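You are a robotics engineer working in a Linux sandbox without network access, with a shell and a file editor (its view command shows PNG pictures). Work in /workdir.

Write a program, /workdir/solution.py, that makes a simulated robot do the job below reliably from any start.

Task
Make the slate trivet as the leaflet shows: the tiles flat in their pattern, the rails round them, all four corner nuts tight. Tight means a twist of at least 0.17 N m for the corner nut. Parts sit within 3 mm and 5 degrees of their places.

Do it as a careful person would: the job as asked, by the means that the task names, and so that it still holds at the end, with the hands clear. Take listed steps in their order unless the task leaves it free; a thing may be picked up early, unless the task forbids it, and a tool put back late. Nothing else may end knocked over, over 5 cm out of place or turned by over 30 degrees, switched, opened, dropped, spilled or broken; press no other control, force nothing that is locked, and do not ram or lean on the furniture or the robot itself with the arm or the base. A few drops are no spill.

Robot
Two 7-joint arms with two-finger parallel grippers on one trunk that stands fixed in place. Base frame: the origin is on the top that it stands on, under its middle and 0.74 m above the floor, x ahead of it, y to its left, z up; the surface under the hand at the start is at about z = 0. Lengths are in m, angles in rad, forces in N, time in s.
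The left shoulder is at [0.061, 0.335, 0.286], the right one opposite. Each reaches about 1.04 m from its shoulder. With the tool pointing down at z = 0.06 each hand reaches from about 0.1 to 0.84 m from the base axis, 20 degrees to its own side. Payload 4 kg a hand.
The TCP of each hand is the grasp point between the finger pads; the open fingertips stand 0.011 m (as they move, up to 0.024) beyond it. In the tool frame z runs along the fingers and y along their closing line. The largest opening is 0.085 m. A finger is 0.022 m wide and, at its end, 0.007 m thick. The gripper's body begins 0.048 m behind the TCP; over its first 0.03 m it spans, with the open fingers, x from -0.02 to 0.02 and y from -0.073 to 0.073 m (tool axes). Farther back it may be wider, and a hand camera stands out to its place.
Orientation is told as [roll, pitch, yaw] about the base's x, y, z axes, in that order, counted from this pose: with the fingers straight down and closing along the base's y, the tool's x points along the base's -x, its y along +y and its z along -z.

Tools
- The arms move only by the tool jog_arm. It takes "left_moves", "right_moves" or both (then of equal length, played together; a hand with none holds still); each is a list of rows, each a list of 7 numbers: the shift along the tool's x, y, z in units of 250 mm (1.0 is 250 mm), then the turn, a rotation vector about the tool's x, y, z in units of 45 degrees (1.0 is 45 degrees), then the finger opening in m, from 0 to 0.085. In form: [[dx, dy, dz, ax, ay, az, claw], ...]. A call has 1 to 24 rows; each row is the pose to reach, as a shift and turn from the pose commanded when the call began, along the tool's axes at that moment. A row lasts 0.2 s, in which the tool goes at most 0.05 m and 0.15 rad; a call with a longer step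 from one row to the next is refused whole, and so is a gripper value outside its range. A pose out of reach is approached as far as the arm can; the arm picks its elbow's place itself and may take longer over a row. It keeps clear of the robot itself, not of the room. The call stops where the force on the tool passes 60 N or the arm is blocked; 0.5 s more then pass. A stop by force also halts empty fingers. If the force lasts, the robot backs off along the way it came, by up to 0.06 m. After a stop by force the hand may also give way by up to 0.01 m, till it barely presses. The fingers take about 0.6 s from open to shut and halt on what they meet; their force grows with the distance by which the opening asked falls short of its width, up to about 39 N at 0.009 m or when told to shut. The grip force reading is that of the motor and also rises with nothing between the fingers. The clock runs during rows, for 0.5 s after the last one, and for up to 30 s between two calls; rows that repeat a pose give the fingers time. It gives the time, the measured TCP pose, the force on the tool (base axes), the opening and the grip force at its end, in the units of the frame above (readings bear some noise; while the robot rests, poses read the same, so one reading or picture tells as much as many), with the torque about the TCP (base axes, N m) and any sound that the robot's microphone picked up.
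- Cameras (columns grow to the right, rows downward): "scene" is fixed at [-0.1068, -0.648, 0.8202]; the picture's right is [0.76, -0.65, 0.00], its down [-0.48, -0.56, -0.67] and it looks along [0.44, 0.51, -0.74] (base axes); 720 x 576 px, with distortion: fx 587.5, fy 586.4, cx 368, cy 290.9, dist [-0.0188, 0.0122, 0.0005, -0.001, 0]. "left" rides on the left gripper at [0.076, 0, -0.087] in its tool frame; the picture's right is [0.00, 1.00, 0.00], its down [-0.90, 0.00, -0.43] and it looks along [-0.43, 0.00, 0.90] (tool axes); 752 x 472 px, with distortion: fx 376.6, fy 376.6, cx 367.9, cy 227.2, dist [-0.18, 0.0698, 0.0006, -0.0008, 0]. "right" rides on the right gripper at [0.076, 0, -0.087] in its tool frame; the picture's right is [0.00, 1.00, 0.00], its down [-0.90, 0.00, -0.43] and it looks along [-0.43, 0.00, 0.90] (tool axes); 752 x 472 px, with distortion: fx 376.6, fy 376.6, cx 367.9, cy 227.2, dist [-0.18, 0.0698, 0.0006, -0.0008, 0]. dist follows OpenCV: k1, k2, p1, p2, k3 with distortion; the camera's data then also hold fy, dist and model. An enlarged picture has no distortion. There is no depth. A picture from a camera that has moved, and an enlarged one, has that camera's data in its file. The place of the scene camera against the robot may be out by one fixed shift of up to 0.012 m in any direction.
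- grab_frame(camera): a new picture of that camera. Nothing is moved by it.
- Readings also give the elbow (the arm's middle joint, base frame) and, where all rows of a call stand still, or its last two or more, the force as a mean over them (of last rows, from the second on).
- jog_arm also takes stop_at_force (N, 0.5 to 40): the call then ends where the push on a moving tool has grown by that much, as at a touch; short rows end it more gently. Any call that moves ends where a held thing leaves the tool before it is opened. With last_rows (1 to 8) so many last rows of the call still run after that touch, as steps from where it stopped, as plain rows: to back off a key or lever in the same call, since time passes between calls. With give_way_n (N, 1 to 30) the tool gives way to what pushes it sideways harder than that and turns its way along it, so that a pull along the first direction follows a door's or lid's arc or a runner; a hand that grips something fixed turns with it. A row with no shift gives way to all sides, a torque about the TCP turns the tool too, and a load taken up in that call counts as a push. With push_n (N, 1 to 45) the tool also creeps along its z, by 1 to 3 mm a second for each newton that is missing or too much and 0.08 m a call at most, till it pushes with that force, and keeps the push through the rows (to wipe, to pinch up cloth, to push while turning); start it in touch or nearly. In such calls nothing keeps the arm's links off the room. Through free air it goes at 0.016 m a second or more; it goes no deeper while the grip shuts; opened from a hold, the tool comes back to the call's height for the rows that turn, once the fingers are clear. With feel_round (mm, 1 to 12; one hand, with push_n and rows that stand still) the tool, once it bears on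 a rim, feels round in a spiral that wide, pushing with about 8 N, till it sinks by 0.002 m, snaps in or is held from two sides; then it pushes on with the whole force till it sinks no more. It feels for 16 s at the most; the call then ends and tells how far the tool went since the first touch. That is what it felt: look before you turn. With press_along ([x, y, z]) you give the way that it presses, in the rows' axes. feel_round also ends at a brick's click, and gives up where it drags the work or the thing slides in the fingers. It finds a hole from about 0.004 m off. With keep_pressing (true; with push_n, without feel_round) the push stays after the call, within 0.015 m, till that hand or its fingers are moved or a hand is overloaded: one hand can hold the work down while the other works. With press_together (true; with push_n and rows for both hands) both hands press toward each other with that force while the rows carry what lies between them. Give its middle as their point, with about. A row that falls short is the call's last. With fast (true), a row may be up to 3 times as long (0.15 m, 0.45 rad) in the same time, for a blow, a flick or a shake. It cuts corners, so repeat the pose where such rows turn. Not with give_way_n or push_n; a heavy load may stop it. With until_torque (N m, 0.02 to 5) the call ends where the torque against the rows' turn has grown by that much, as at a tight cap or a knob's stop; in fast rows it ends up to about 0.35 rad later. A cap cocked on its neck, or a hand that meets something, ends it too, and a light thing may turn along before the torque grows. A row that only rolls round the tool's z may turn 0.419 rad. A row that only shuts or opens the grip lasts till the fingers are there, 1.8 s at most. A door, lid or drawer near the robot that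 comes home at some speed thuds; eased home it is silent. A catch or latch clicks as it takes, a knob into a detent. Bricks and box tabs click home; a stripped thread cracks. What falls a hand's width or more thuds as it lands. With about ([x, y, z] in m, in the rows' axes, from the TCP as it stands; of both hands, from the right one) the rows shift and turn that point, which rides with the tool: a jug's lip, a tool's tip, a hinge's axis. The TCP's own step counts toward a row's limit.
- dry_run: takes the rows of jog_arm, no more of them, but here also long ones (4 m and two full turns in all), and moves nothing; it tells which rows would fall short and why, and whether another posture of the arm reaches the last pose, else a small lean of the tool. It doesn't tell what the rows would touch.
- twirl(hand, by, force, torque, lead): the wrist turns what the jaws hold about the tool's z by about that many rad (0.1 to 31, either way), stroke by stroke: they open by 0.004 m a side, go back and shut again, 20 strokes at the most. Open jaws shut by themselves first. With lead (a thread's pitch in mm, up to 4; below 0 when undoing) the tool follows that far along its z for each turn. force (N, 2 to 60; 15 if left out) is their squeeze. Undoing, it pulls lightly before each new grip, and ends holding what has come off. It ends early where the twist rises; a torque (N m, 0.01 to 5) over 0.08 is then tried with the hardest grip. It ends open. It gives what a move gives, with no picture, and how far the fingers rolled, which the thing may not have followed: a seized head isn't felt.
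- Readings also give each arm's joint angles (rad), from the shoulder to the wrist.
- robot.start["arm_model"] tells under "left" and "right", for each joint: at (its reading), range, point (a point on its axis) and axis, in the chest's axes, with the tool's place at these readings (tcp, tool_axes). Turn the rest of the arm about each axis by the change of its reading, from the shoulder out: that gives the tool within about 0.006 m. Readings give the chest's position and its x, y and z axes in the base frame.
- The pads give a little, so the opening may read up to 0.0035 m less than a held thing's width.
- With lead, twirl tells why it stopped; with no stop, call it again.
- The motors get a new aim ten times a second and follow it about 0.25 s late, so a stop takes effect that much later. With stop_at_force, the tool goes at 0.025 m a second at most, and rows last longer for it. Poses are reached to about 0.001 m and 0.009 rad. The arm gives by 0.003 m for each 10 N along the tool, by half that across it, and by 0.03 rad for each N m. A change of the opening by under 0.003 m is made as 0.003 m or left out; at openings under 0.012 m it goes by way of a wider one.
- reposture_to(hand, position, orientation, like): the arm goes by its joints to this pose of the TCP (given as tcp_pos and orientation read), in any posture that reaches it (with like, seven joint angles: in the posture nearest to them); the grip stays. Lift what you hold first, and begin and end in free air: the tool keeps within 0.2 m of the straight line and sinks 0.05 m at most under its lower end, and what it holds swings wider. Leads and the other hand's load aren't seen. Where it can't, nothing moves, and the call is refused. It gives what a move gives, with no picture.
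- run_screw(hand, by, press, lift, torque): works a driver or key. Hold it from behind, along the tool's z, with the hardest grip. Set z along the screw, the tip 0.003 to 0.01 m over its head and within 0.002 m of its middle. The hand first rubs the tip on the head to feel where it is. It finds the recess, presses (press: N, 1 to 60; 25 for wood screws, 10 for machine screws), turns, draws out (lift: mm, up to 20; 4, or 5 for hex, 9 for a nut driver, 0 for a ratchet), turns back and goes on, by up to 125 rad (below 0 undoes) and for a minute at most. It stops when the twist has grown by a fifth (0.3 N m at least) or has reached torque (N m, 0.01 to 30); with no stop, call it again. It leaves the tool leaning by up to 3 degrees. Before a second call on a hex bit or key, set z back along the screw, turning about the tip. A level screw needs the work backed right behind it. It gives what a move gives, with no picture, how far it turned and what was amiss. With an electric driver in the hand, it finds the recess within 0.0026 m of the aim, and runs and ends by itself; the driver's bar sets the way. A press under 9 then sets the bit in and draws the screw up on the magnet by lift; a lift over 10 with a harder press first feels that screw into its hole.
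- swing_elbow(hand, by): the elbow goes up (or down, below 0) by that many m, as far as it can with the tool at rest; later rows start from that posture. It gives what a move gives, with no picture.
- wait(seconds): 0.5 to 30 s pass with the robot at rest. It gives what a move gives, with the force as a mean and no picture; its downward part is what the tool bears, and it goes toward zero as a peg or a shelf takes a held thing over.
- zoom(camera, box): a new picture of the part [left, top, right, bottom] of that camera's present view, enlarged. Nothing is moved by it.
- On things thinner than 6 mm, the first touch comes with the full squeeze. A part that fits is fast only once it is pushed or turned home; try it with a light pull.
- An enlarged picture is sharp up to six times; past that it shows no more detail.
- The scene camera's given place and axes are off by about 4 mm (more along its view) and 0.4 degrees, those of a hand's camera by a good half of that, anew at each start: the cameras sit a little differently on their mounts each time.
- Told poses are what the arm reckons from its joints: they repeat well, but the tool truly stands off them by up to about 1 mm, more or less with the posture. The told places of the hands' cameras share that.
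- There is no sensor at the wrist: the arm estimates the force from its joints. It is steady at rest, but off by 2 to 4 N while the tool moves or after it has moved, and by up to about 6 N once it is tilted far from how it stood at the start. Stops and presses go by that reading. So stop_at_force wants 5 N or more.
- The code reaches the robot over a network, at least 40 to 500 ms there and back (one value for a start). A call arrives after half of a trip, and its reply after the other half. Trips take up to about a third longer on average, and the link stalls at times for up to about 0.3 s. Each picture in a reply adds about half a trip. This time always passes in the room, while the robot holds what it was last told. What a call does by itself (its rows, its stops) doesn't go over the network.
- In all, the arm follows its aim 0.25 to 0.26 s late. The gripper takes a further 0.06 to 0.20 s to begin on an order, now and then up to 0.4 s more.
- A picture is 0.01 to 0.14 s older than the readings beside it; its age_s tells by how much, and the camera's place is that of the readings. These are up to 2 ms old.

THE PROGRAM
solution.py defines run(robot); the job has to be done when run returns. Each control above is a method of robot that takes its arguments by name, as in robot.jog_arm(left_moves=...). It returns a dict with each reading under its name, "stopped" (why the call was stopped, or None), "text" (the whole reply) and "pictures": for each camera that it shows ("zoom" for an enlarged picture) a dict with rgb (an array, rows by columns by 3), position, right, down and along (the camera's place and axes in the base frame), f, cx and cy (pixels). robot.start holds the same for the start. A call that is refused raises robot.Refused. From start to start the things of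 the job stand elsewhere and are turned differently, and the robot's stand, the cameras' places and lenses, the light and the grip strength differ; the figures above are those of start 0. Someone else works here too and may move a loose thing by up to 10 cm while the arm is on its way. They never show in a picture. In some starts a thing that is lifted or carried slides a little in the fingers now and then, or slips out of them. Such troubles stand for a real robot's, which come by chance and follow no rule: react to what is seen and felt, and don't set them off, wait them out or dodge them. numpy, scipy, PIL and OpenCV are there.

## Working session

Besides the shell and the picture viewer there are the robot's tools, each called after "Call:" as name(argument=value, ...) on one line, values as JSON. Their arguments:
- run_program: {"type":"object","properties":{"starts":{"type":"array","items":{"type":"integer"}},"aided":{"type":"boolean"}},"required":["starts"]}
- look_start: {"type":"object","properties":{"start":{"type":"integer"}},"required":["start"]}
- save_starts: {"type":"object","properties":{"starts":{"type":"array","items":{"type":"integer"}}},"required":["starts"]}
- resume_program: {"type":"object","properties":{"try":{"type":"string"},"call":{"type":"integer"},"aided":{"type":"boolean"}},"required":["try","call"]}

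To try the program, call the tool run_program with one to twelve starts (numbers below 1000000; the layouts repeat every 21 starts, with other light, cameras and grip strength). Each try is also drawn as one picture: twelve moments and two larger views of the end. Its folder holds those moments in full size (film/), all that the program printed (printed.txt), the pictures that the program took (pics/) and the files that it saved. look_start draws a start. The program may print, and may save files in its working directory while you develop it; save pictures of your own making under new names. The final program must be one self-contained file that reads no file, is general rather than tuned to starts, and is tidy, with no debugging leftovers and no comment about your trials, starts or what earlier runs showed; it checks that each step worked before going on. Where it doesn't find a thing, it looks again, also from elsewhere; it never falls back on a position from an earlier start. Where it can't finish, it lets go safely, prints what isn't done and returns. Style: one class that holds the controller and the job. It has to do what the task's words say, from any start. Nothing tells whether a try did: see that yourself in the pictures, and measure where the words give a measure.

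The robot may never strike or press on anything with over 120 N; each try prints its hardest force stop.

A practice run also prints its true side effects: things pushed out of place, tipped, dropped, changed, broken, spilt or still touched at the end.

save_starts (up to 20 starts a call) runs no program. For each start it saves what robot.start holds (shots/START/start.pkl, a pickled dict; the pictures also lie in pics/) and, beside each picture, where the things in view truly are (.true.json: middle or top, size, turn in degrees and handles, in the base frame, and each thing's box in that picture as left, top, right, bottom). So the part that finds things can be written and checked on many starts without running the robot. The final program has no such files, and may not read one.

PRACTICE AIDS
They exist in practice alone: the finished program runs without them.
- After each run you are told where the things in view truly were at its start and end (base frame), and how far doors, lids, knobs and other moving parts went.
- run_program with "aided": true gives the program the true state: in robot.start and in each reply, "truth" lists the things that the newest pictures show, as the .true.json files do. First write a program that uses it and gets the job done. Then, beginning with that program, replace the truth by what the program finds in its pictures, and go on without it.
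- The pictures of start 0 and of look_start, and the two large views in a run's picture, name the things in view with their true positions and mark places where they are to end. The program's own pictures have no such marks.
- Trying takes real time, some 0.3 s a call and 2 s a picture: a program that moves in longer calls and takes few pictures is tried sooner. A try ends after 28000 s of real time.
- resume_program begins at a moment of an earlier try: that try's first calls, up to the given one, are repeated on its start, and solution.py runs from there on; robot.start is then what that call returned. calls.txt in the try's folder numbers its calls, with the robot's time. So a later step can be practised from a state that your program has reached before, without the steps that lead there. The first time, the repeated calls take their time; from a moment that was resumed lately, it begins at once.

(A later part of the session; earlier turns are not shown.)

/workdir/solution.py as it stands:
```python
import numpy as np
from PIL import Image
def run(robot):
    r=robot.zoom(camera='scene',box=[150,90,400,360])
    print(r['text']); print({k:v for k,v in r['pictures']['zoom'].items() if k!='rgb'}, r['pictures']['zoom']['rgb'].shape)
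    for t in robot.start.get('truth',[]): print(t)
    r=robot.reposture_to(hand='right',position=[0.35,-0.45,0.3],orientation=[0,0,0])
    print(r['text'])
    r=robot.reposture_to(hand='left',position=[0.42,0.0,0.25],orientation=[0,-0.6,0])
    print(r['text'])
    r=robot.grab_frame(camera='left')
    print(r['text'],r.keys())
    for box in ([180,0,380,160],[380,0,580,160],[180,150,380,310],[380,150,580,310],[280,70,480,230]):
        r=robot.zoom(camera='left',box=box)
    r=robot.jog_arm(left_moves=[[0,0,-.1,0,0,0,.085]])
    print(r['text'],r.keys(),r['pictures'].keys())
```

View /workdir/tmp/lay.png

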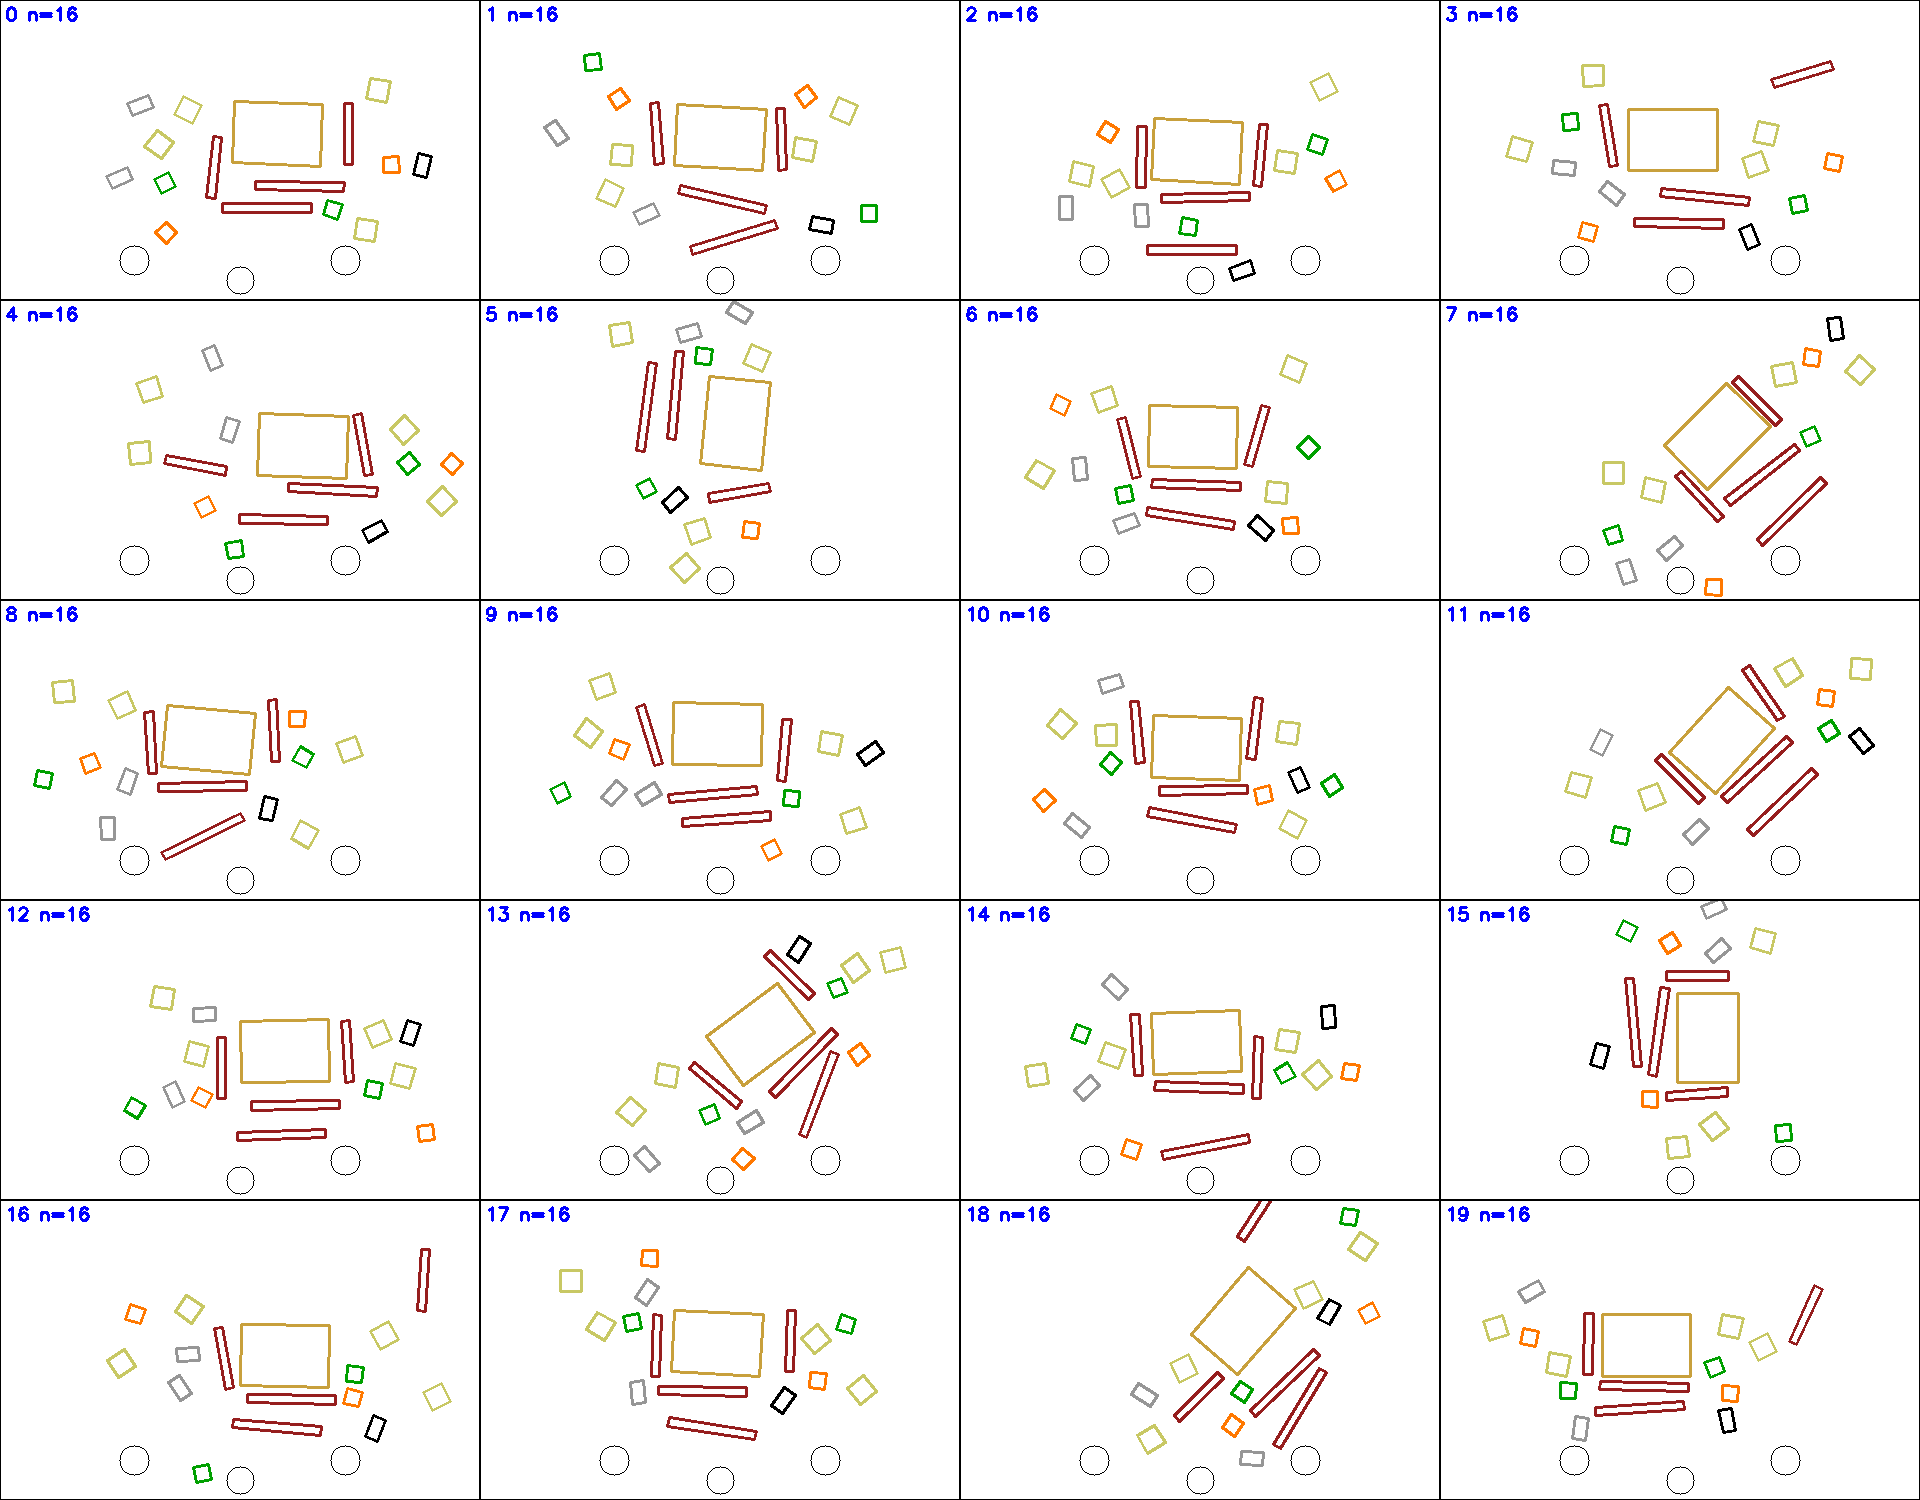

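Call:
run_program(starts=[1], aided=true)

```text
start 1: the program ran to its end; ended at 9 s after 10 calls; force stops 0; side effects: none; picture: runs/003_start1/film.png
truly, at the start (base frame, m): trivet board middle [0.445, -0.001, 0.025], turned -93.0 degrees; long rail middle [0.132, -0.043, 0.008], turned 107.0 degrees; short rail middle [0.458, 0.197, 0.008], turned 4.0 degrees; long rail middle [0.251, -0.008, 0.008], turned -103.0 degrees; short rail middle [0.44, -0.193, 0.008], turned 2.0 degrees; orange square tile middle [0.566, 0.316, 0.006], turned 34.0 degrees; orange square tile middle [0.574, -0.269, 0.006], turned 38.0 degrees; green square tile middle [0.208, -0.466, 0.006], turned 180.0 degrees; green square tile middle [0.68, 0.398, 0.006], turned -173.0 degrees; beige corner tile middle [0.391, 0.307, 0.006], turned -93.0 degrees; beige corner tile middle [0.408, -0.263, 0.006], turned -100.0 degrees; beige corner tile middle [0.528, -0.388, 0.006], turned 157.0 degrees; beige corner tile middle [0.271, 0.343, 0.006], turned -114.0 degrees; black end tile middle [0.171, -0.318, 0.006], turned -11.0 degrees; grey end tile middle [0.206, 0.229, 0.006], turned -155.0 degrees; grey end tile middle [0.459, 0.511, 0.006], turned -56.0 degrees
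truly, at the end (base frame, m): trivet board middle [0.445, -0.001, 0.025], turned -93.0 degrees; long rail middle [0.132, -0.043, 0.008], turned 107.0 degrees; short rail middle [0.458, 0.197, 0.008], turned 4.0 degrees; long rail middle [0.251, -0.008, 0.008], turned -103.0 degrees; short rail middle [0.44, -0.193, 0.008], turned 2.0 degrees; orange square tile middle [0.566, 0.316, 0.006], turned 34.0 degrees; orange square tile middle [0.574, -0.269, 0.006], turned 38.0 degrees; green square tile middle [0.208, -0.466, 0.006], turned 180.0 degrees; green square tile middle [0.68, 0.398, 0.006], turned -173.0 degrees; beige corner tile middle [0.391, 0.307, 0.006], turned -93.0 degrees; beige corner tile middle [0.408, -0.263, 0.006], turned -100.0 degrees; beige corner tile middle [0.528, -0.388, 0.006], turned 157.0 degrees; beige corner tile middle [0.271, 0.343, 0.006], turned -114.0 degrees; black end tile middle [0.171, -0.318, 0.006], turned -11.0 degrees; grey end tile middle [0.206, 0.229, 0.006], turned -155.0 degrees; grey end tile middle [0.459, 0.511, 0.006], turned -56.0 degrees
t_grip_force: 0.0
left_joint angles: [-0.066, 0.215, -0.525, 1.609, 0.11, 1.347, 2.669]
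left_elbow: [0.1458, 0.3421, 0.6981]
right_tcp_pos: [0.3498, -0.45, 0.3]
right_orientation: [0.003, -0.002, -0.002]
right_ft_force: [1.3, 0.6, 0.1]
right_torque: [-0.18, 0.08, 0.01]
right_opening: 0.0851
right_grip_force: 0.1
right_joint angles: [-1.496, 0.67, -1.826, 1.822, 0.644, 1.525, 2.709]
right_elbow: [0.0661, -0.587, 0.619]
chest position: [-0.0, -0.0001, 0.2858]
chest axes: [[1.0, -0.0001, 0.0], [0.0001, 1.0, 0.0], [0.0, 0.0, 1.0]]
clock: 7.5
left_tcp_pos: [0.4197, 0.0001, 0.2496]
left_orientation: [0.0, -0.6, 0.004]
left_ft_force: [-0.9, 3.4, 1.7]
left_torque: [-0.48, 0.04, -0.25]
left_opening: 0.0851
left_grip_force: 0.0
left_joint angles: [1.031, 0.298, -0.035, 1.894, 0.782, 0.796, 1.557]
left_elbow: [0.1279, 0.227, 0.688]
right_tcp_pos: [0.3499, -0.45, 0.3]
right_orientation: [0.003, 0.0, -0.003]
right_ft_force: [1.3, 0.7, 0.2]
right_torque: [-0.21, 0.09, 0.01]
right_opening: 0.0851
right_grip_force: 0.0
right_joint angles: [-1.494, 0.67, -1.826, 1.822, 0.644, 1.525, 2.709]
right_elbow: [0.0661, -0.587, 0.619]
chest position: [-0.0, -0.0001, 0.2858]
chest axes: [[1.0, 0.0, 0.0], [0.0, 1.0, 0.0], [0.0, 0.0, 1.0]]
taken dict_keys(['stopped', 'text', 'taken', 'truth', 'pictures'])
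clock: 8.8
left_tcp_pos: [0.4051, 0.0002, 0.2706]
left_orientation: [0.0, -0.6, 0.002]
left_ft_force: [-1.8, 2.9, -0.8]
left_torque: [-0.3, -0.12, -0.23]
left_opening: 0.0851
left_grip_force: 0.0
left_joint angles: [1.044, 0.255, -0.059, 1.876, 0.747, 0.862, 1.583]
left_elbow: [0.1182, 0.241, 0.6929]
right_tcp_pos: [0.35, -0.45, 0.3]
right_orientation: [0.003, 0.0, -0.003]
right_ft_force: [1.3, 0.7, 0.2]
right_torque: [-0.21, 0.07, 0.02]
right_opening: 0.0851
right_grip_force: 0.0
right_joint angles: [-1.494, 0.67, -1.826, 1.822, 0.644, 1.525, 2.709]
right_elbow: [0.0661, -0.587, 0.619]
left joints allow a turn about the tool's z of: [1.571, -5.76]
chest position: [-0.0, -0.0001, 0.2858]
chest axes: [[1.0, 0.0, 0.0], [0.0, 1.0, 0.0], [0.0, 0.0, 1.0]] dict_keys(['stopped', 'text', 'clock', 'left_tcp_pos', 'left_orientation', 'left_ft_force', 'left_torque', 'left_opening', 'left_grip_force', 'left_joint angles', 'left_elbow', 'right_tcp_pos', 'right_orientation', 'right_ft_force', 'right_torque', 'right_opening', 'right_grip_force', 'right_joint angles', 'right_elbow', "left joints allow a turn about the tool's z of", 'chest position', 'chest axes', 'truth', 'pictures']) dict_keys([])
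```

```bash
cd /workdir; ls -R runs/003_start1; cat runs/003_start1/calls.txt; head -c 2500 runs/003_start1/printed.txt; python3 -c "
from PIL import Image;import glob
for f in sorted(glob.glob('runs/003_start1/pics/*.png')): print(f,Image.open(f).size)"
```

```text
runs/003_start1:
calls.txt
film
film.png
pics
printed.txt
solution.py

runs/003_start1/film:
00_0s.png
01_0s.png
02_0s.png
03_7s.png
04_7s.png
05_7s.png
06_7s.png
07_7s.png
08_7s.png
09_9s.png
10_9s.png
11_9s.png

runs/003_start1/pics:
000_left.json
000_left.png
000_right.json
000_right.png
000_scene.json
000_scene.png
001_zoom.json
001_zoom.png
005_left.json
005_left.png
006_zoom.json
006_zoom.png
007_zoom.json
007_zoom.png
008_zoom.json
008_zoom.png
009_zoom.json
009_zoom.png
010_zoom.json
010_zoom.png
1 0.1 s zoom
2 3.5 s reposture_to
3 7.5 s reposture_to
4 7.5 s grab_frame
5 7.6 s zoom
6 7.7 s zoom
7 7.8 s zoom
8 7.9 s zoom
9 8.0 s zoom
10 8.8 s jog_arm
2.13 times; it has an f, cx and cy of its own
{'position': array([0.0606, 0.9491, 0.476 ]), 'right': array([-0.8919, -0.4522,  0.    ]), 'down': array([-0.1799,  0.3548, -0.9175]), 'along': array([ 0.4149, -0.8183, -0.3978]), 'f': 1559.8, 'cx': 558.8, 'cy': 430.7, 'age_s': 0.048} (579, 720, 3)
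{'name': 'trivet board', 'centre': [0.445, -0.001, 0.025], 'size': [0.276, 0.192, 0.049], 'yaw': -93.0, 'tilt': 0, 'foot_top_z': [0.0, 0.049]}
{'name': 'long rail', 'centre': [0.132, -0.043, 0.008], 'size': [0.276, 0.026, 0.016], 'yaw': 107.0, 'tilt': 0, 'foot_top_z': [0.0, 0.016]}
{'name': 'short rail', 'centre': [0.458, 0.197, 0.008], 'size': [0.192, 0.026, 0.016], 'yaw': 4.0, 'tilt': 0, 'foot_top_z': [0.0, 0.016]}
{'name': 'long rail', 'centre': [0.251, -0.008, 0.008], 'size': [0.276, 0.026, 0.016], 'yaw': -103.0, 'tilt': 0, 'foot_top_z': [0.0, 0.016]}
{'name': 'short rail', 'centre': [0.44, -0.193, 0.008], 'size': [0.192, 0.026, 0.016], 'yaw': 2.0, 'tilt': 0, 'foot_top_z': [0.0, 0.016]}
{'name': 'orange square tile', 'centre': [0.566, 0.316, 0.006], 'size': [0.048, 0.048, 0.012], 'yaw': 34.0, 'tilt': 0, 'foot_top_z': [0.0, 0.012]}
{'name': 'orange square tile', 'centre': [0.574, -0.269, 0.006], 'size': [0.048, 0.048, 0.012], 'yaw': 38.0, 'tilt': 0, 'foot_top_z': [0.0, 0.012]}
{'name': 'green square tile', 'centre': [0.208, -0.466, 0.006], 'size': [0.048, 0.048, 0.012], 'yaw': 180.0, 'tilt': 0, 'foot_top_z': [0.0, 0.012]}
{'name': 'green square tile', 'centre': [0.68, 0.398, 0.006], 'size': [0.048, 0.048, 0.012], 'yaw': -173.0, 'tilt': 0, 'foot_top_z': [0.0, 0.012]}
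{'name': 'beige corner tile', 'centre': [0.391, 0.307, 0.006], 'size': [0.064, 0.064, 0.012], 'yaw': -93.0, 'tilt': 0, 'foot_top_z': [0.0, 0.012]}
{'name': 'beige corner tile', 'centre': [0.408, -0.263, 0.006], 'size': [0.064, 0.064, 0.012], 'yaw': -100.0, 'tilt': 0, 'foot_top_z': [0.0, 0.012]}
{'name': 'beige corner tile', 'centre': [0.528, -0.388, 0.006], 'size': [0.064, 0.064, 0.012], 'yaw': 157.0, 'tilt': 0, 'foot_top_z': [0.0, 0.012]}
{'name': 'beige corner tile', 'centre': [0.271, 0.343, 0.006], 'size': [0.064, 0.064, 0.012], 'yaw': -114.0, 'tilt': 0, 'foot_top_z': [0.0, 0.012]}
{'name': 'black end tile', 'centre': [0.171, -0.318, 0.006], 'size': [0.041, 0.069, 0.012], 'yaw': -11.0, 'tilt': 0, 'foot_top_z': [0.0, 0.012]}
{'name': 'grey end tile', 'centre': [0.206, 0.229, 0.006], 'size': [0.041, 0.069, 0.012], 'yaw': -155.0, 'tilt': 0, 'foot_top_z': [0.0, 0.012]}
{'name': 'grey end tile', 'centre'runs/003_start1/pics/000_left.png (752, 472)
runs/003_start1/pics/000_right.png (752, 472)
runs/003_start1/pics/000_scene.png (720, 576)
runs/003_start1/pics/001_zoom.png (720, 579)
runs/003_start1/pics/005_left.png (752, 472)
runs/003_start1/pics/006_zoom.png (752, 472)
runs/003_start1/pics/007_zoom.png (752, 472)
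runs/003_start1/pics/008_zoom.png (752, 472)
runs/003_start1/pics/009_zoom.png (752, 472)
runs/003_start1/pics/010_zoom.png (752, 472)
```

View /workdir/runs/003_start1/film.png

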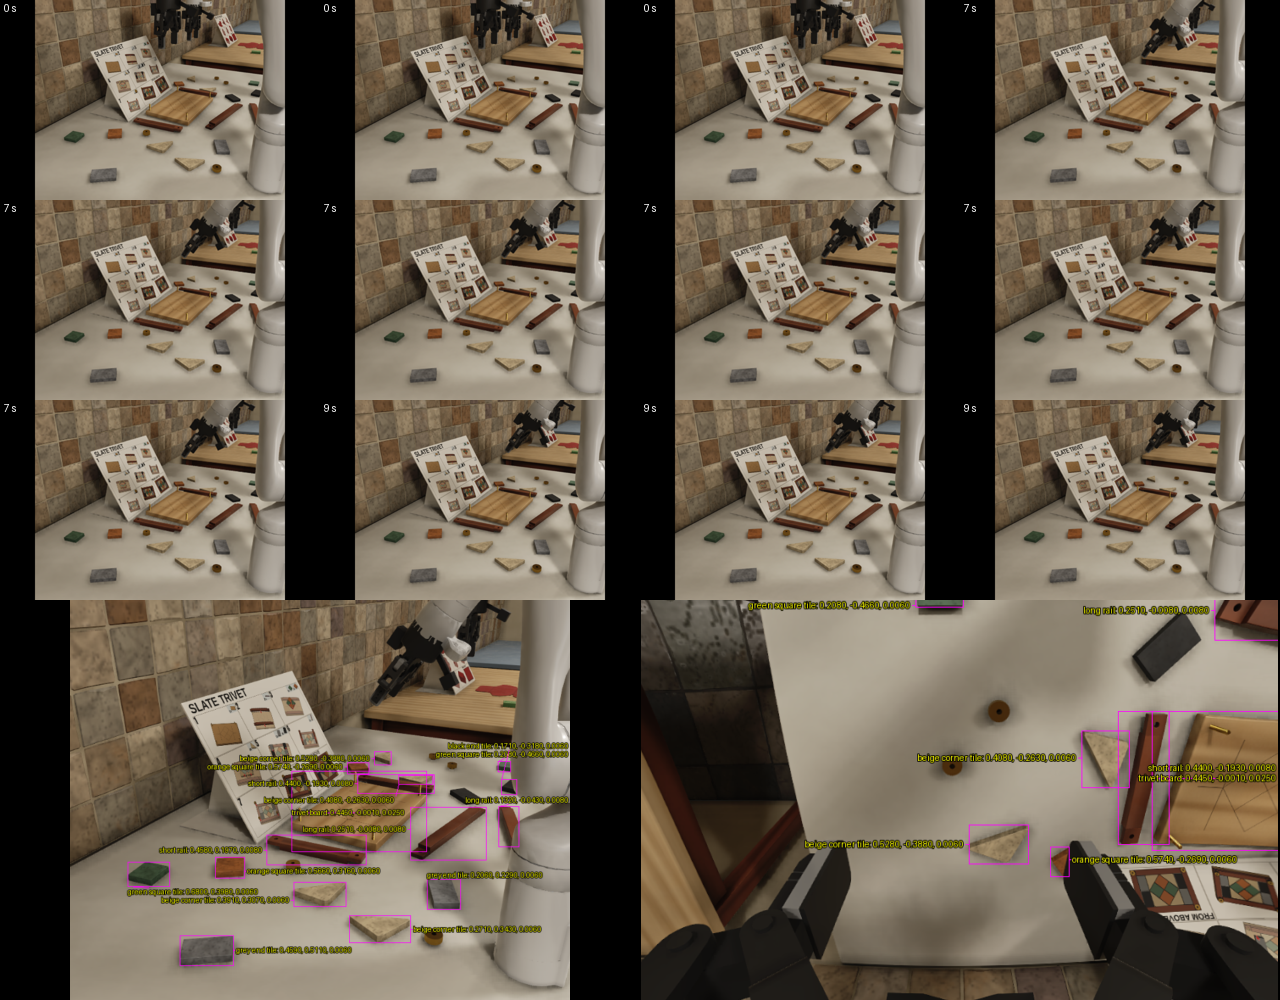

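```bash
cd /workdir; python3 -c "
from PIL import Image;import numpy as np
p='runs/003_start1/pics/'
L=lambda n:np.array(Image.open(p+n).convert('RGB').rotate(180))
Image.fromarray(np.vstack([np.hstack([L('009_zoom.png'),L('008_zoom.png')]),np.hstack([L('007_zoom.png'),L('006_zoom.png')]),np.hstack([L('005_left.png'),L('010_zoom.png')])])).save('tmp/a.png')"
```

```text
(no output)
```

View /workdir/tmp/a.png

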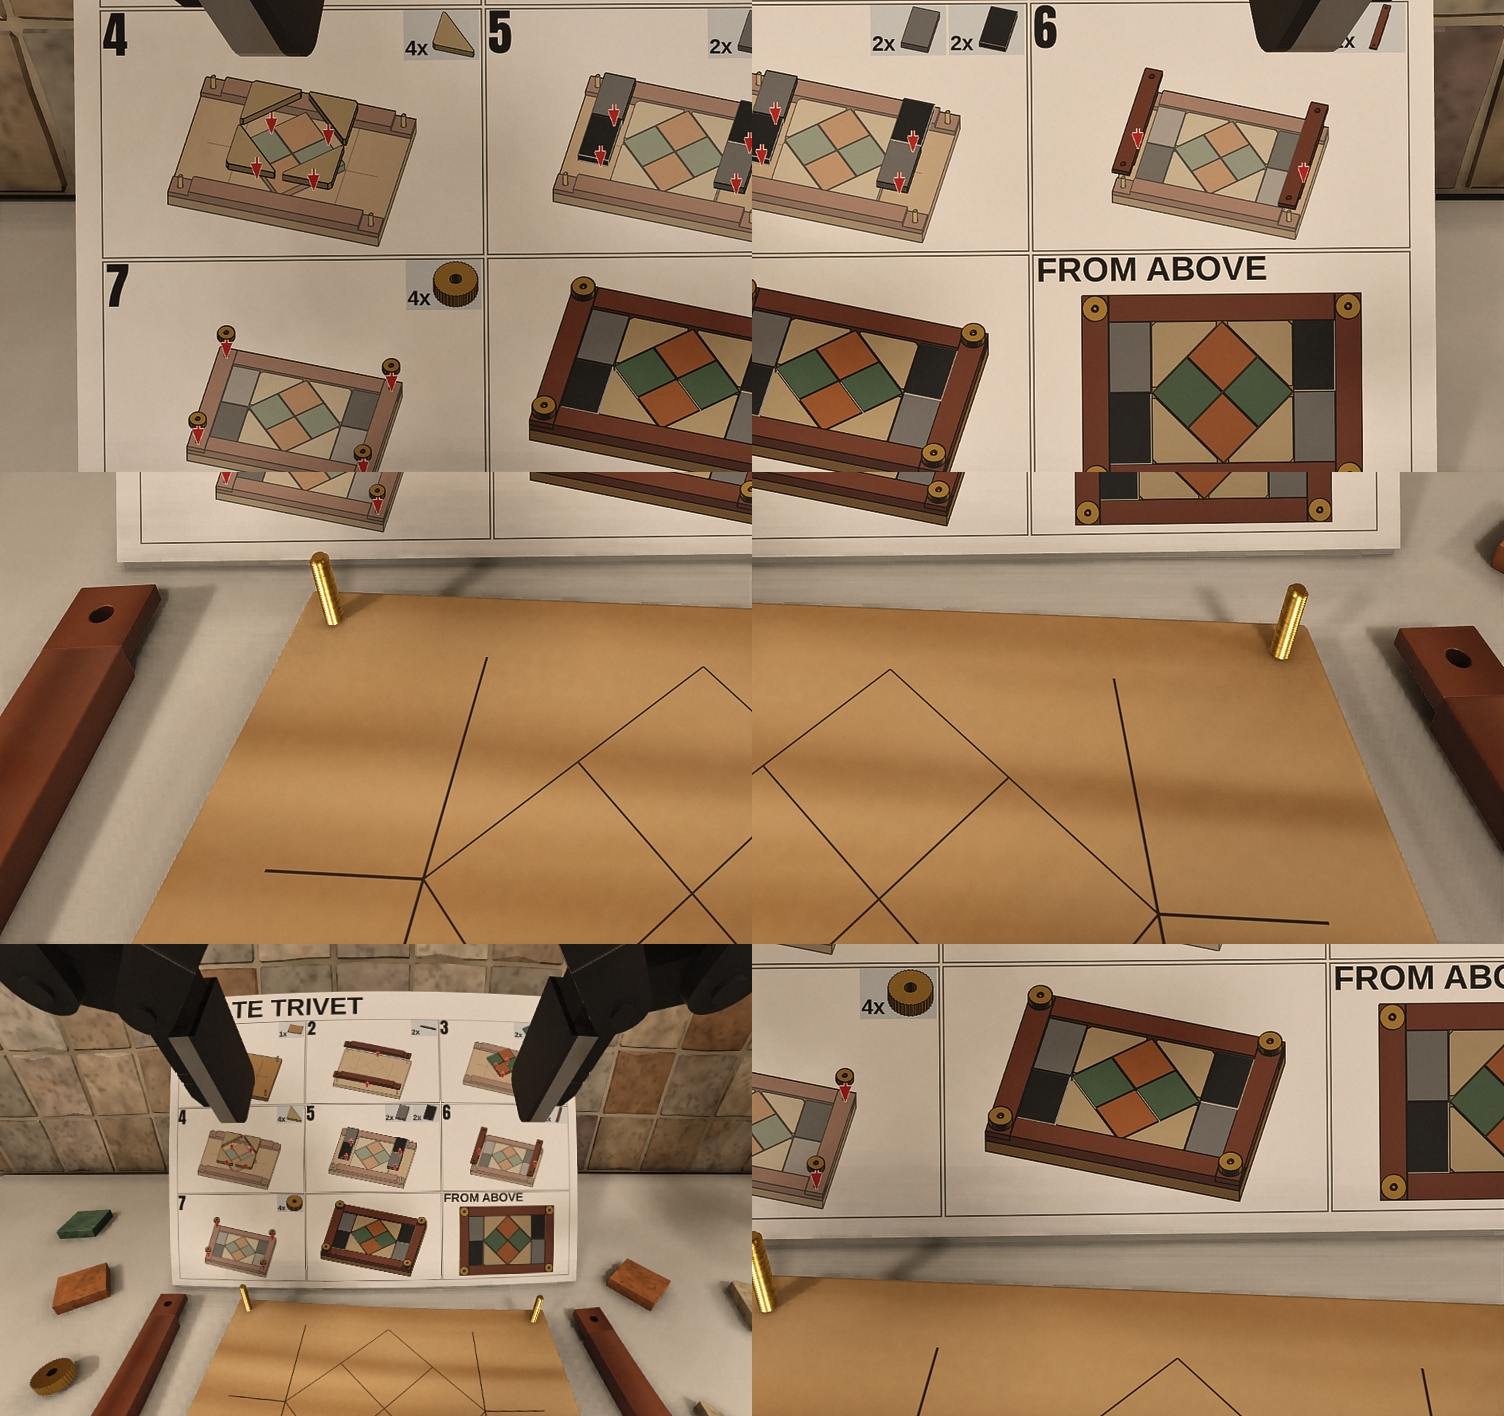

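```bash
cd /workdir; cat > tmp/mount.py <<'E'
import pickle,numpy as np
from scipy.spatial.transform import Rotation as Ro
np.set_printoptions(precision=4,suppress=True,linewidth=200)
R0=np.diag([-1.,1,-1])
for s in range(0,20,2):
    d=pickle.load(open(f'shots/{s}/start.pkl','rb'))
    for h in('left','right'):
        p=d['pictures'][h];R=Ro.from_euler('xyz',d[h+'_orientation']).as_matrix()@R0
        print(s,h,R.T@(p['position']-d[h+'_tcp_pos']),R.T@p['right'],R.T@p['along'],p['f'],p['cx'],p['cy'],p['dist'], d['arm_model'][h]['point'][0], d['arm_model'][h]['range'][3])
E
python3 tmp/mount.py
cat > lib0.py <<'E'
import time, pickle, os
import numpy as np
from scipy.spatial.transform import Rotation as Ro
np.set_printoptions(precision=4,suppress=True,linewidth=200)
R0=np.diag([-1.,1,-1])
def Rz(a): return Ro.from_euler('z',a).as_matrix()
def down(yaw,pitch=0): return Rz(yaw)@Ro.from_euler('y',pitch).as_matrix()@R0
class X:
    def __init__(s,robot):
        s.r=robot; s.st=dict(robot.start); s.claw={h:.085 for h in('left','right')}; s.n=0
    def up(s,r):
        s.st.update({k:v for k,v in r.items() if k!='pictures'}); return r
    def pose(s,h):
        return np.array(s.st[h+'_tcp_pos']),Ro.from_euler('xyz',s.st[h+'_orientation']).as_matrix()@R0
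    def go(s,h,p=None,R=None,claw=None,step=.045,hold=0,**kw):
        p0,Ra=s.pose(h)
        p=p0 if p is None else np.array(p,float); R=Ra if R is None else R
        if claw is not None: s.claw[h]=claw
        d=Ra.T@(p-p0); w=Ro.from_matrix(Ra.T@R).as_rotvec()
        n=int(max(1,np.ceil(np.linalg.norm(d)/step),np.ceil(np.linalg.norm(w)/.14)))
        rows=[[*(d*k/n/.25),*(w*k/n/(np.pi/4)),s.claw[h]] for k in range(1,n+1)]
        rows+= [rows[-1]]*hold
        return s.up(s.r.jog_arm(**{h+'_moves':[[float(x) for x in r] for r in rows[:24]]},**kw))
    def err(s,h,p,R):
        p0,Ra=s.pose(h); return (p0-p)*1000,Ro.from_matrix(Ra@R.T).as_rotvec()*1000
    def pic(s,h,name,box=None):
        r=s.r.zoom(camera=h,box=box) if box is not None else s.r.grab_frame(camera=h)
        p=r['pictures']['zoom' if box is not None else h]
        p['state']={k:v for k,v in s.st.items() if k not in('pictures','text')}
        p['truth']=r.get('truth')
        pickle.dump(p,open(f'{name}.pkl','wb')); return p
    def show(s,h,tag=''):
        t=s.st; print(tag,'t',t['clock'],t[h+'_tcp_pos'],t[h+'_orientation'],'F',t[h+'_ft_force'],'T',t[h+'_torque'],'open',t[h+'_opening'],t[h+'_grip_force'],'q',t[h+'_joint angles'],'stop',t['stopped'])
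E
cat lib0.py > solution.py; cat >> solution.py <<'E'
def run(robot):
    x=X(robot); h='left'; t0=time.time(); print(os.getcwd(), os.path.exists('/workdir/lib0.py'))
    x.go('right',[.35,-.5,.35],down(0))
    def at(p,R,tag):
        for i in range(3):
            x.go(h,p,R); print(tag,i,*x.err(h,np.array(p),R),x.st['clock'],round(time.time()-t0,1))
    Z=[126,0,626,314]
    at([.47,0,.16],down(0),'b0'); x.pic(h,'b0'); x.pic(h,'b0z',[100,0,652,346])
    at([.445,.05,.16],down(-1.5),'b1'); x.pic(h,'b1z',[100,0,652,346])
    at([.445,-.05,.2],down(-2.9),'b2'); x.pic(h,'b2z',[100,0,652,346])
    at([.445,0,.16],down(-1.5),'b3')
    at([.45,.2,.1],down(0),'r'); x.pic(h,'r'); x.pic(h,'rz',[268,0,468,126])
    at([.41,.307,.06],down(0),'t'); x.pic(h,'t'); x.pic(h,'tz',[228,60,508,260])
    at([.58,.316,.06],down(0),'o'); x.pic(h,'oz',[228,60,508,260])
    at([.47,.511,.06],down(0),'g'); x.pic(h,'gz',[228,60,508,260])
    at([.51,.24,.07],down(0),'n'); x.pic(h,'n')
    for c in(.05,.025,0):
        x.go(h,claw=c,hold=3); x.show(h); x.pic(h,f'f{int(c*1000)}')
    print(time.time()-t0)
E
```

```text
0 left [ 0.0764 -0.0002 -0.0869] [ 0.0002  1.     -0.001 ] [-0.4293  0.0011  0.9032] 376.6 367.9 227.2 [-0.18    0.0698  0.0006 -0.0008  0.    ] [0.06, 0.33, -0.1283] [0.03491, 2.53073]
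0 right [ 0.0762 -0.0007 -0.0873] [-0.0001  1.     -0.0013] [-0.4297  0.0011  0.903 ] 376.6 367.9 227.2 [-0.18    0.0698  0.0006 -0.0008  0.    ] [0.06, -0.33, -0.1283] [0.03491, 2.53073]
2 left [ 0.0758  0.0008 -0.0869] [ 0.      1.     -0.0014] [-0.4318  0.0012  0.902 ] 376.6 367.9 227.2 [-0.18    0.0698  0.0006 -0.0008  0.    ] [0.06, 0.33, -0.1283] [0.03491, 2.53073]
2 right [ 0.0769  0.0005 -0.0874] [-0.0008  1.     -0.0009] [-0.4328  0.0005  0.9016] 376.6 367.9 227.2 [-0.18    0.0698  0.0006 -0.0008  0.    ] [0.06, -0.33, -0.1283] [0.03491, 2.53073]
4 left [ 0.076  -0.0002 -0.0871] [-0.0015  1.      0.0002] [-0.4306 -0.0009  0.9026] 376.6 367.9 227.2 [-0.18    0.0698  0.0006 -0.0008  0.    ] [0.06, 0.33, -0.1283] [0.03491, 2.53073]
4 right [ 0.0756 -0.0007 -0.0872] [-0.0008  1.      0.0017] [-0.4307 -0.0019  0.9025] 376.6 367.9 227.2 [-0.18    0.0698  0.0006 -0.0008  0.    ] [0.06, -0.33, -0.1283] [0.03491, 2.53073]
6 left [ 0.0759 -0.0003 -0.0869] [-0.002   1.      0.0002] [-0.4317 -0.0011  0.902 ] 376.6 367.9 227.2 [-0.18    0.0698  0.0006 -0.0008  0.    ] [0.06, 0.33, -0.1283] [0.03491, 2.53073]
6 right [ 0.0755 -0.0005 -0.0872] [-0.0021  1.     -0.0005] [-0.432  -0.0004  0.9019] 376.6 367.9 227.2 [-0.18    0.0698  0.0006 -0.0008  0.    ] [0.06, -0.33, -0.1283] [0.03491, 2.53073]
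8 left [ 0.0757 -0.0009 -0.0868] [ 0.0018  1.     -0.0003] [-0.4317  0.001   0.902 ] 376.6 367.9 227.2 [-0.18    0.0698  0.0006 -0.0008  0.    ] [0.06, 0.33, -0.1283] [0.03491, 2.53073]
8 right [ 0.075  -0.0009 -0.0871] [ 0.0007  1.     -0.0012] [-0.4312  0.0013  0.9022] 376.6 367.9 227.2 [-0.18    0.0698  0.0006 -0.0008  0.    ] [0.06, -0.33, -0.1283] [0.03491, 2.53073]
10 left [ 0.076  -0.0006 -0.0868] [-0.0017  1.     -0.0007] [-0.4297 -0.0001  0.903 ] 376.6 367.9 227.2 [-0.18    0.0698  0.0006 -0.0008  0.    ] [0.06, 0.33, -0.1283] [0.03491, 2.53073]
10 right [ 0.0754 -0.0013 -0.0876] [-0.0013  1.     -0.001 ] [-0.4284  0.0003  0.9036] 376.6 367.9 227.2 [-0.18    0.0698  0.0006 -0.0008  0.    ] [0.06, -0.33, -0.1283] [0.03491, 2.53073]
12 left [ 0.0756  0.0008 -0.087 ] [0.0008 1.     0.0004] [-0.4303  0.      0.9027] 376.6 367.9 227.2 [-0.18    0.0698  0.0006 -0.0008  0.    ] [0.06, 0.33, -0.1283] [0.03491, 2.53073]
12 right [ 0.0766  0.0006 -0.0879] [0.0009 1.     0.0006] [-0.4302 -0.0001  0.9027] 376.6 367.9 227.2 [-0.18    0.0698  0.0006 -0.0008  0.    ] [0.06, -0.33, -0.1283] [0.03491, 2.53073]
14 left [ 0.0754  0.0004 -0.0871] [ 0.0004  1.     -0.001 ] [-0.4303  0.001   0.9028] 376.6 367.9 227.2 [-0.18    0.0698  0.0006 -0.0008  0.    ] [0.06, 0.33, -0.1283] [0.03491, 2.53073]
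14 right [ 0.0765  0.0007 -0.0873] [ 0.0026  1.     -0.0003] [-0.4303  0.0014  0.9027] 376.6 367.9 227.2 [-0.18    0.0698  0.0006 -0.0008  0.    ] [0.06, -0.33, -0.1283] [0.03491, 2.53073]
16 left [ 0.0753  0.0005 -0.087 ] [-0.0012  1.      0.0008] [-0.4312 -0.0013  0.9023] 376.6 367.9 227.2 [-0.18    0.0698  0.0006 -0.0008  0.    ] [0.06, 0.33, -0.1283] [0.03491, 2.53073]
16 right [ 0.0765  0.0006 -0.0872] [-0.0002  1.      0.0005] [-0.4299 -0.0005  0.9029] 376.6 367.9 227.2 [-0.18    0.0698  0.0006 -0.0008  0.    ] [0.06, -0.33, -0.1283] [0.03491, 2.53073]
18 left [ 0.076  -0.0002 -0.0871] [-0.002   1.     -0.0001] [-0.4298 -0.0007  0.903 ] 376.6 367.9 227.2 [-0.18    0.0698  0.0006 -0.0008  0.    ] [0.06, 0.33, -0.1283] [0.03491, 2.53073]
18 right [ 0.0762 -0.0006 -0.087 ] [-0.002   1.     -0.0002] [-0.4309 -0.0007  0.9024] 376.6 367.9 227.2 [-0.18    0.0698  0.0006 -0.0008  0.    ] [0.06, -0.33, -0.1283] [0.03491, 2.53073]
```

Call:
run_program(starts=[1], aided=true)

```text
start 1: the program ran to its end; ended at 44 s after 45 calls; force stops 0; side effects: none; picture: runs/004_start1/film.png
truly, at the start (base frame, m): trivet board middle [0.445, -0.001, 0.025], turned -93.0 degrees; long rail middle [0.132, -0.043, 0.008], turned 107.0 degrees; short rail middle [0.458, 0.197, 0.008], turned 4.0 degrees; long rail middle [0.251, -0.008, 0.008], turned -103.0 degrees; short rail middle [0.44, -0.193, 0.008], turned 2.0 degrees; orange square tile middle [0.566, 0.316, 0.006], turned 34.0 degrees; orange square tile middle [0.574, -0.269, 0.006], turned 38.0 degrees; green square tile middle [0.208, -0.466, 0.006], turned 180.0 degrees; green square tile middle [0.68, 0.398, 0.006], turned -173.0 degrees; beige corner tile middle [0.391, 0.307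, 0.006], turned -93.0 degrees; beige corner tile middle [0.408, -0.263, 0.006], turned -100.0 degrees; beige corner tile middle [0.528, -0.388, 0.006], turned 157.0 degrees; beige corner tile middle [0.271, 0.343, 0.006], turned -114.0 degrees; black end tile middle [0.171, -0.318, 0.006], turned -11.0 degrees; grey end tile middle [0.206, 0.229, 0.006], turned -155.0 degrees; grey end tile middle [0.459, 0.511, 0.006], turned -56.0 degrees
truly, at the end (base frame, m): trivet board middle [0.445, -0.001, 0.025], turned -93.0 degrees; long rail middle [0.132, -0.043, 0.008], turned 107.0 degrees; short rail middle [0.458, 0.197, 0.008], turned 4.0 degrees; long rail middle [0.251, -0.008, 0.008], turned -103.0 degrees; short rail middle [0.44, -0.193, 0.008], turned 2.0 degrees; orange square tile middle [0.566, 0.316, 0.006], turned 34.0 degrees; orange square tile middle [0.574, -0.269, 0.006], turned 38.0 degrees; green square tile middle [0.208, -0.466, 0.006], turned 180.0 degrees; green square tile middle [0.68, 0.398, 0.006], turned -173.0 degrees; beige corner tile middle [0.391, 0.307, 0.006], turned -93.0 degrees; beige corner tile middle [0.408, -0.263, 0.006], turned -100.0 degrees; beige corner tile middle [0.528, -0.388, 0.006], turned 157.0 degrees; beige corner tile middle [0.271, 0.343, 0.006], turned -114.0 degrees; black end tile middle [0.171, -0.318, 0.006], turned -11.0 degrees; grey end tile middle [0.206, 0.229, 0.006], turned -155.0 degrees; grey end tile middle [0.459, 0.511, 0.006], turned -56.0 degrees
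/workdir/runs/004_start1 True
b0 0 [0.  0.7 0.7] [0. 0. 0.] 5.3 2.6
b0 1 [-0.6 -0.9 -0.7] [0. 0. 0.] 6.8 3.6
b0 2 [ 0.3 -0.3  0.4] [0. 0. 0.] 7.6 4.1
b1 0 [0.6 0.5 0.2] [-2.1355  1.8546 -1.002 ] 10.8 6.6
b1 1 [-0.7 -0.3  0.1] [-0.1405  1.9951 -1.    ] 11.5 7.3
b1 2 [0.4 0.4 0.2] [-0.1405  1.9951 -1.    ] 12.3 7.7
b2 0 [ -0.2  92.3 -37. ] [   1.2802   -5.2068 1285.9912] 13.6 8.9
b2 1 [ -1.1  91.7 -37. ] [   2.1099   -5.8863 1285.9886] 14.3 9.4
b2 2 [ -2.1  91.3 -37.2] [   0.7163   -7.5414 1276.9819] 15.1 9.8
b3 0 [-0.3 -0.5  0.5] [-3.6337 -5.2722  1.01  ] 16.2 10.9
b3 1 [-0.1 -0.6 -0.3] [-1.7843 -3.1331 -0.997 ] 17.0 11.6
b3 2 [-0.3  0.4  0. ] [ 3.3579  9.2587 -0.982 ] 17.7 12.0
r 0 [ 0.4  0.3 -0.6] [-7.    -2.    -0.007] 20.5 13.4
r 1 [ 0.2 -0.2  0.5] [ 4.995  -5.005  -1.9875] 21.3 13.8
r 2 [-0.2  0.3 -0.1] [ 2.004  3.998 -2.004] 22.0 14.4
t 0 [ 0.2 -1.1  0. ] [-2.    -0.003  3.   ] 24.2 16.5
t 1 [-0.7  0.6  0.1] [-3.     -0.0045  3.    ] 25.7 17.3
t 2 [-0.2 -0.6 -0.1] [-3.     -0.0045  3.    ] 26.4 17.7
o 0 [ 0.1 -0.8 -0.3] [ 3.008  3.994 -4.006] 28.0 19.9
o 1 [-0.2  0.2  0.9] [ 4.994  -4.0075 -2.99  ] 28.8 20.4
o 2 [-0.1  0.8 -1. ] [-5.     -0.0125  5.    ] 29.5 20.8
g 0 [0.6 0.5 1. ] [ 2.    -3.     0.003] 31.2 22.2
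g 1 [ 0.1 -0.5  0.2] [6. 0. 0.] 32.0 22.7
g 2 [ 0.2 -0.5  0.1] [-7.      3.      0.0105] 32.7 23.4
n 0 [-0.6  1.6 -0.8] [-2.003  2.998  2.003] 35.5 25.3
n 1 [-0.3 -1.2 -0.1] [ 2.986  -4.0105 -6.994 ] 37.1 26.1
n 2 [ 0.6 -0.7 -0.2] [ 3.004 -3.997  2.006] 37.8 26.8
 t 39.7 [0.5103, 0.2396, 0.0701] [0.0, 0.0, 0.0] F [0.8, 1.4, 1.2] T [-0.23, 0.31, -0.06] open 0.0504 0.0 q [-0.501, 1.4, -1.635, 1.756, 1.391, 1.602, 1.878] stop None
 t 41.6 [0.5103, 0.2396, 0.0701] [0.0, 0.0, 0.0] F [0.8, 1.3, 1.1] T [-0.22, 0.31, -0.06] open 0.0253 0.1 q [-0.501, 1.4, -1.635, 1.756, 1.391, 1.602, 1.878] stop None
 t 43.4 [0.5103, 0.2396, 0.07] [0.0, 0.0, 0.0] F [0.8, 1.4, 1.2] T [-0.22, 0.31, -0.06] open 0.0 16.3 q [-0.501, 1.4, -1.635, 1.756, 1.391, 1.602, 1.878] stop None
32.31404447555542
```

```bash
cd /workdir; cat > tmp/mos.py <<'E'
import sys,pickle,numpy as np,cv2
from PIL import Image
d=sys.argv[1]; cols=int(sys.argv[2]); ims=[]
for n in sys.argv[3:]:
    f=f'{d}/{n}'
    im=np.array(Image.open(f).convert('RGB')) if n.endswith(('png','jpg')) else pickle.load(open(f+'.pkl','rb'))['rgb'].copy()
    cv2.putText(im,n,(5,20),0,.7,(255,255,0),2); ims.append(im)
H=max(i.shape[0] for i in ims);W=max(i.shape[1] for i in ims)
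ims=[np.pad(i,((0,H-i.shape[0]),(0,W-i.shape[1]),(0,0))) for i in ims]
while len(ims)%cols: ims.append(ims[0]*0)
Image.fromarray(np.vstack([np.hstack(ims[i:i+cols]) for i in range(0,len(ims),cols)])).save('/workdir/tmp/a.png')
E
python3 tmp/mos.py runs/004_start1 2 b0z b1z rz tz oz gz; cp tmp/a.png tmp/b.png;  python3 tmp/mos.py runs/004_start1 2 n f50 f25 f0
python3 - <<'E'
import pickle,numpy as np,glob
from scipy.spatial.transform import Rotation as Ro
np.set_printoptions(precision=4,suppress=True,linewidth=200)
R0=np.diag([-1.,1,-1])
for n in 'b0 b0z b1z b2z r rz t tz oz gz n f50 f25 f0'.split():
    p=pickle.load(open(f'runs/004_start1/{n}.pkl','rb'));d=p['state'];h='left'
    R=Ro.from_euler('xyz',d[h+'_orientation']).as_matrix()@R0
    print(n,d['left_tcp_pos'],d['left_orientation'],p['position'],p['along'],R.T@(p['position']-d[h+'_tcp_pos']),R.T@p['right'],R.T@p['along'],p['f'],p['cx'],p['cy'],p['age_s'])
E
```

```text
b0 [0.4703, -0.0003, 0.1604] [0.0, 0.0, 0.0] [0.3943 0.0003 0.2473] [ 0.4299  0.0018 -0.9029] [ 0.076   0.0006 -0.0869] [ 0.0008  1.     -0.0016] [-0.4299  0.0018  0.9029] 376.6 367.9 227.2 0.027
b0z [0.4703, -0.0003, 0.1604] [0.0, 0.0, 0.0] [0.3943 0.0003 0.2473] [ 0.43    0.0018 -0.9028] [ 0.076   0.0006 -0.0869] [ 0.0008  1.     -0.0016] [-0.43    0.0018  0.9028] 453.7 363.5 311.5 0.027
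b1z [0.4454, 0.0504, 0.1602] [-0.002, 0.0, -1.501] [0.4398 0.1265 0.2471] [ 0.0293 -0.4278 -0.9034] [ 0.0763 -0.0005 -0.0869] [ 0.0013  1.     -0.0008] [-0.4288  0.0012  0.9034] 453.7 363.5 311.5 0.04
b2z [0.4429, 0.0413, 0.1628] [0.005, 0.005, -1.623] [0.446  0.1171 0.2504] [-0.0183 -0.4244 -0.9053] [ 0.0763 -0.0004 -0.0872] [-0.0004  1.      0.0005] [-0.4293 -0.0006  0.9032] 453.7 363.5 311.5 0.02
r [0.4498, 0.2003, 0.0999] [0.002, 0.004, -0.002] [0.374  0.2009 0.187 ] [ 0.4276  0.002  -0.9039] [ 0.0761  0.0006 -0.0868] [ 0.0014  1.     -0.0005] [-0.4312  0.0011  0.9022] 376.6 367.9 227.2 0.035
rz [0.4498, 0.2003, 0.0999] [0.002, 0.004, -0.002] [0.374  0.2009 0.187 ] [ 0.4276  0.002  -0.9039] [ 0.0761  0.0006 -0.0868] [ 0.0014  1.     -0.0005] [-0.4312  0.0011  0.9022] 1241.7 374.8 809.7 0.025
t [0.4098, 0.3064, 0.0599] [-0.003, 0.0, 0.003] [0.3337 0.3071 0.1467] [ 0.4304  0.0002 -0.9027] [ 0.0761  0.0007 -0.0868] [ 0.0006  1.     -0.0015] [-0.4304  0.0016  0.9027] 376.6 367.9 227.2 0.041
tz [0.4098, 0.3064, 0.0599] [-0.003, 0.0, 0.003] [0.3337 0.3071 0.1468] [ 0.4305  0.0003 -0.9027] [ 0.0761  0.0007 -0.0869] [ 0.0007  1.     -0.0015] [-0.4305  0.0017  0.9027] 839.6 375.2 396.5 0.041
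oz [0.5799, 0.3168, 0.059] [-0.005, 0.0, 0.005] [0.504  0.3172 0.1461] [ 0.4299 -0.0015 -0.9029] [ 0.0759  0.0003 -0.0871] [-0.     1.    -0.001] [-0.4299  0.0009  0.9029] 839.6 375.2 396.5 0.025
gz [0.4702, 0.5105, 0.0601] [-0.007, 0.003, 0.0] [0.3943 0.5118 0.1472] [ 0.4274 -0.0048 -0.9041] [ 0.0762  0.0007 -0.0869] [ 0.0003  1.     -0.0015] [-0.4301  0.0015  0.9028] 839.6 375.2 396.5 0.029
n [0.5106, 0.2393, 0.0698] [0.003, -0.004, 0.002] [0.4343 0.2397 0.1567] [ 0.4342  0.0045 -0.9009] [ 0.076   0.0008 -0.0872] [ 0.0003  1.     -0.0009] [-0.4306  0.0009  0.9026] 376.6 367.9 227.2 0.022
f50 [0.5103, 0.2396, 0.0701] [0.0, 0.0, 0.0] [0.4343 0.2404 0.1571] [ 0.4299  0.0017 -0.9029] [ 0.076   0.0008 -0.087 ] [ 0.0007  1.     -0.0015] [-0.4299  0.0017  0.9029] 376.6 367.9 227.2 0.041
f25 [0.5103, 0.2396, 0.0701] [0.0, 0.0, 0.0] [0.4343 0.2404 0.1571] [ 0.4298  0.0017 -0.9029] [ 0.076   0.0008 -0.087 ] [ 0.0006  1.     -0.0015] [-0.4298  0.0017  0.9029] 376.6 367.9 227.2 0.033
f0 [0.5103, 0.2396, 0.07] [0.0, 0.0, 0.0] [0.4343 0.2404 0.157 ] [ 0.4298  0.0017 -0.9029] [ 0.076   0.0008 -0.087 ] [ 0.0007  1.     -0.0015] [-0.4298  0.0017  0.9029] 376.6 367.9 227.2 0.029
```

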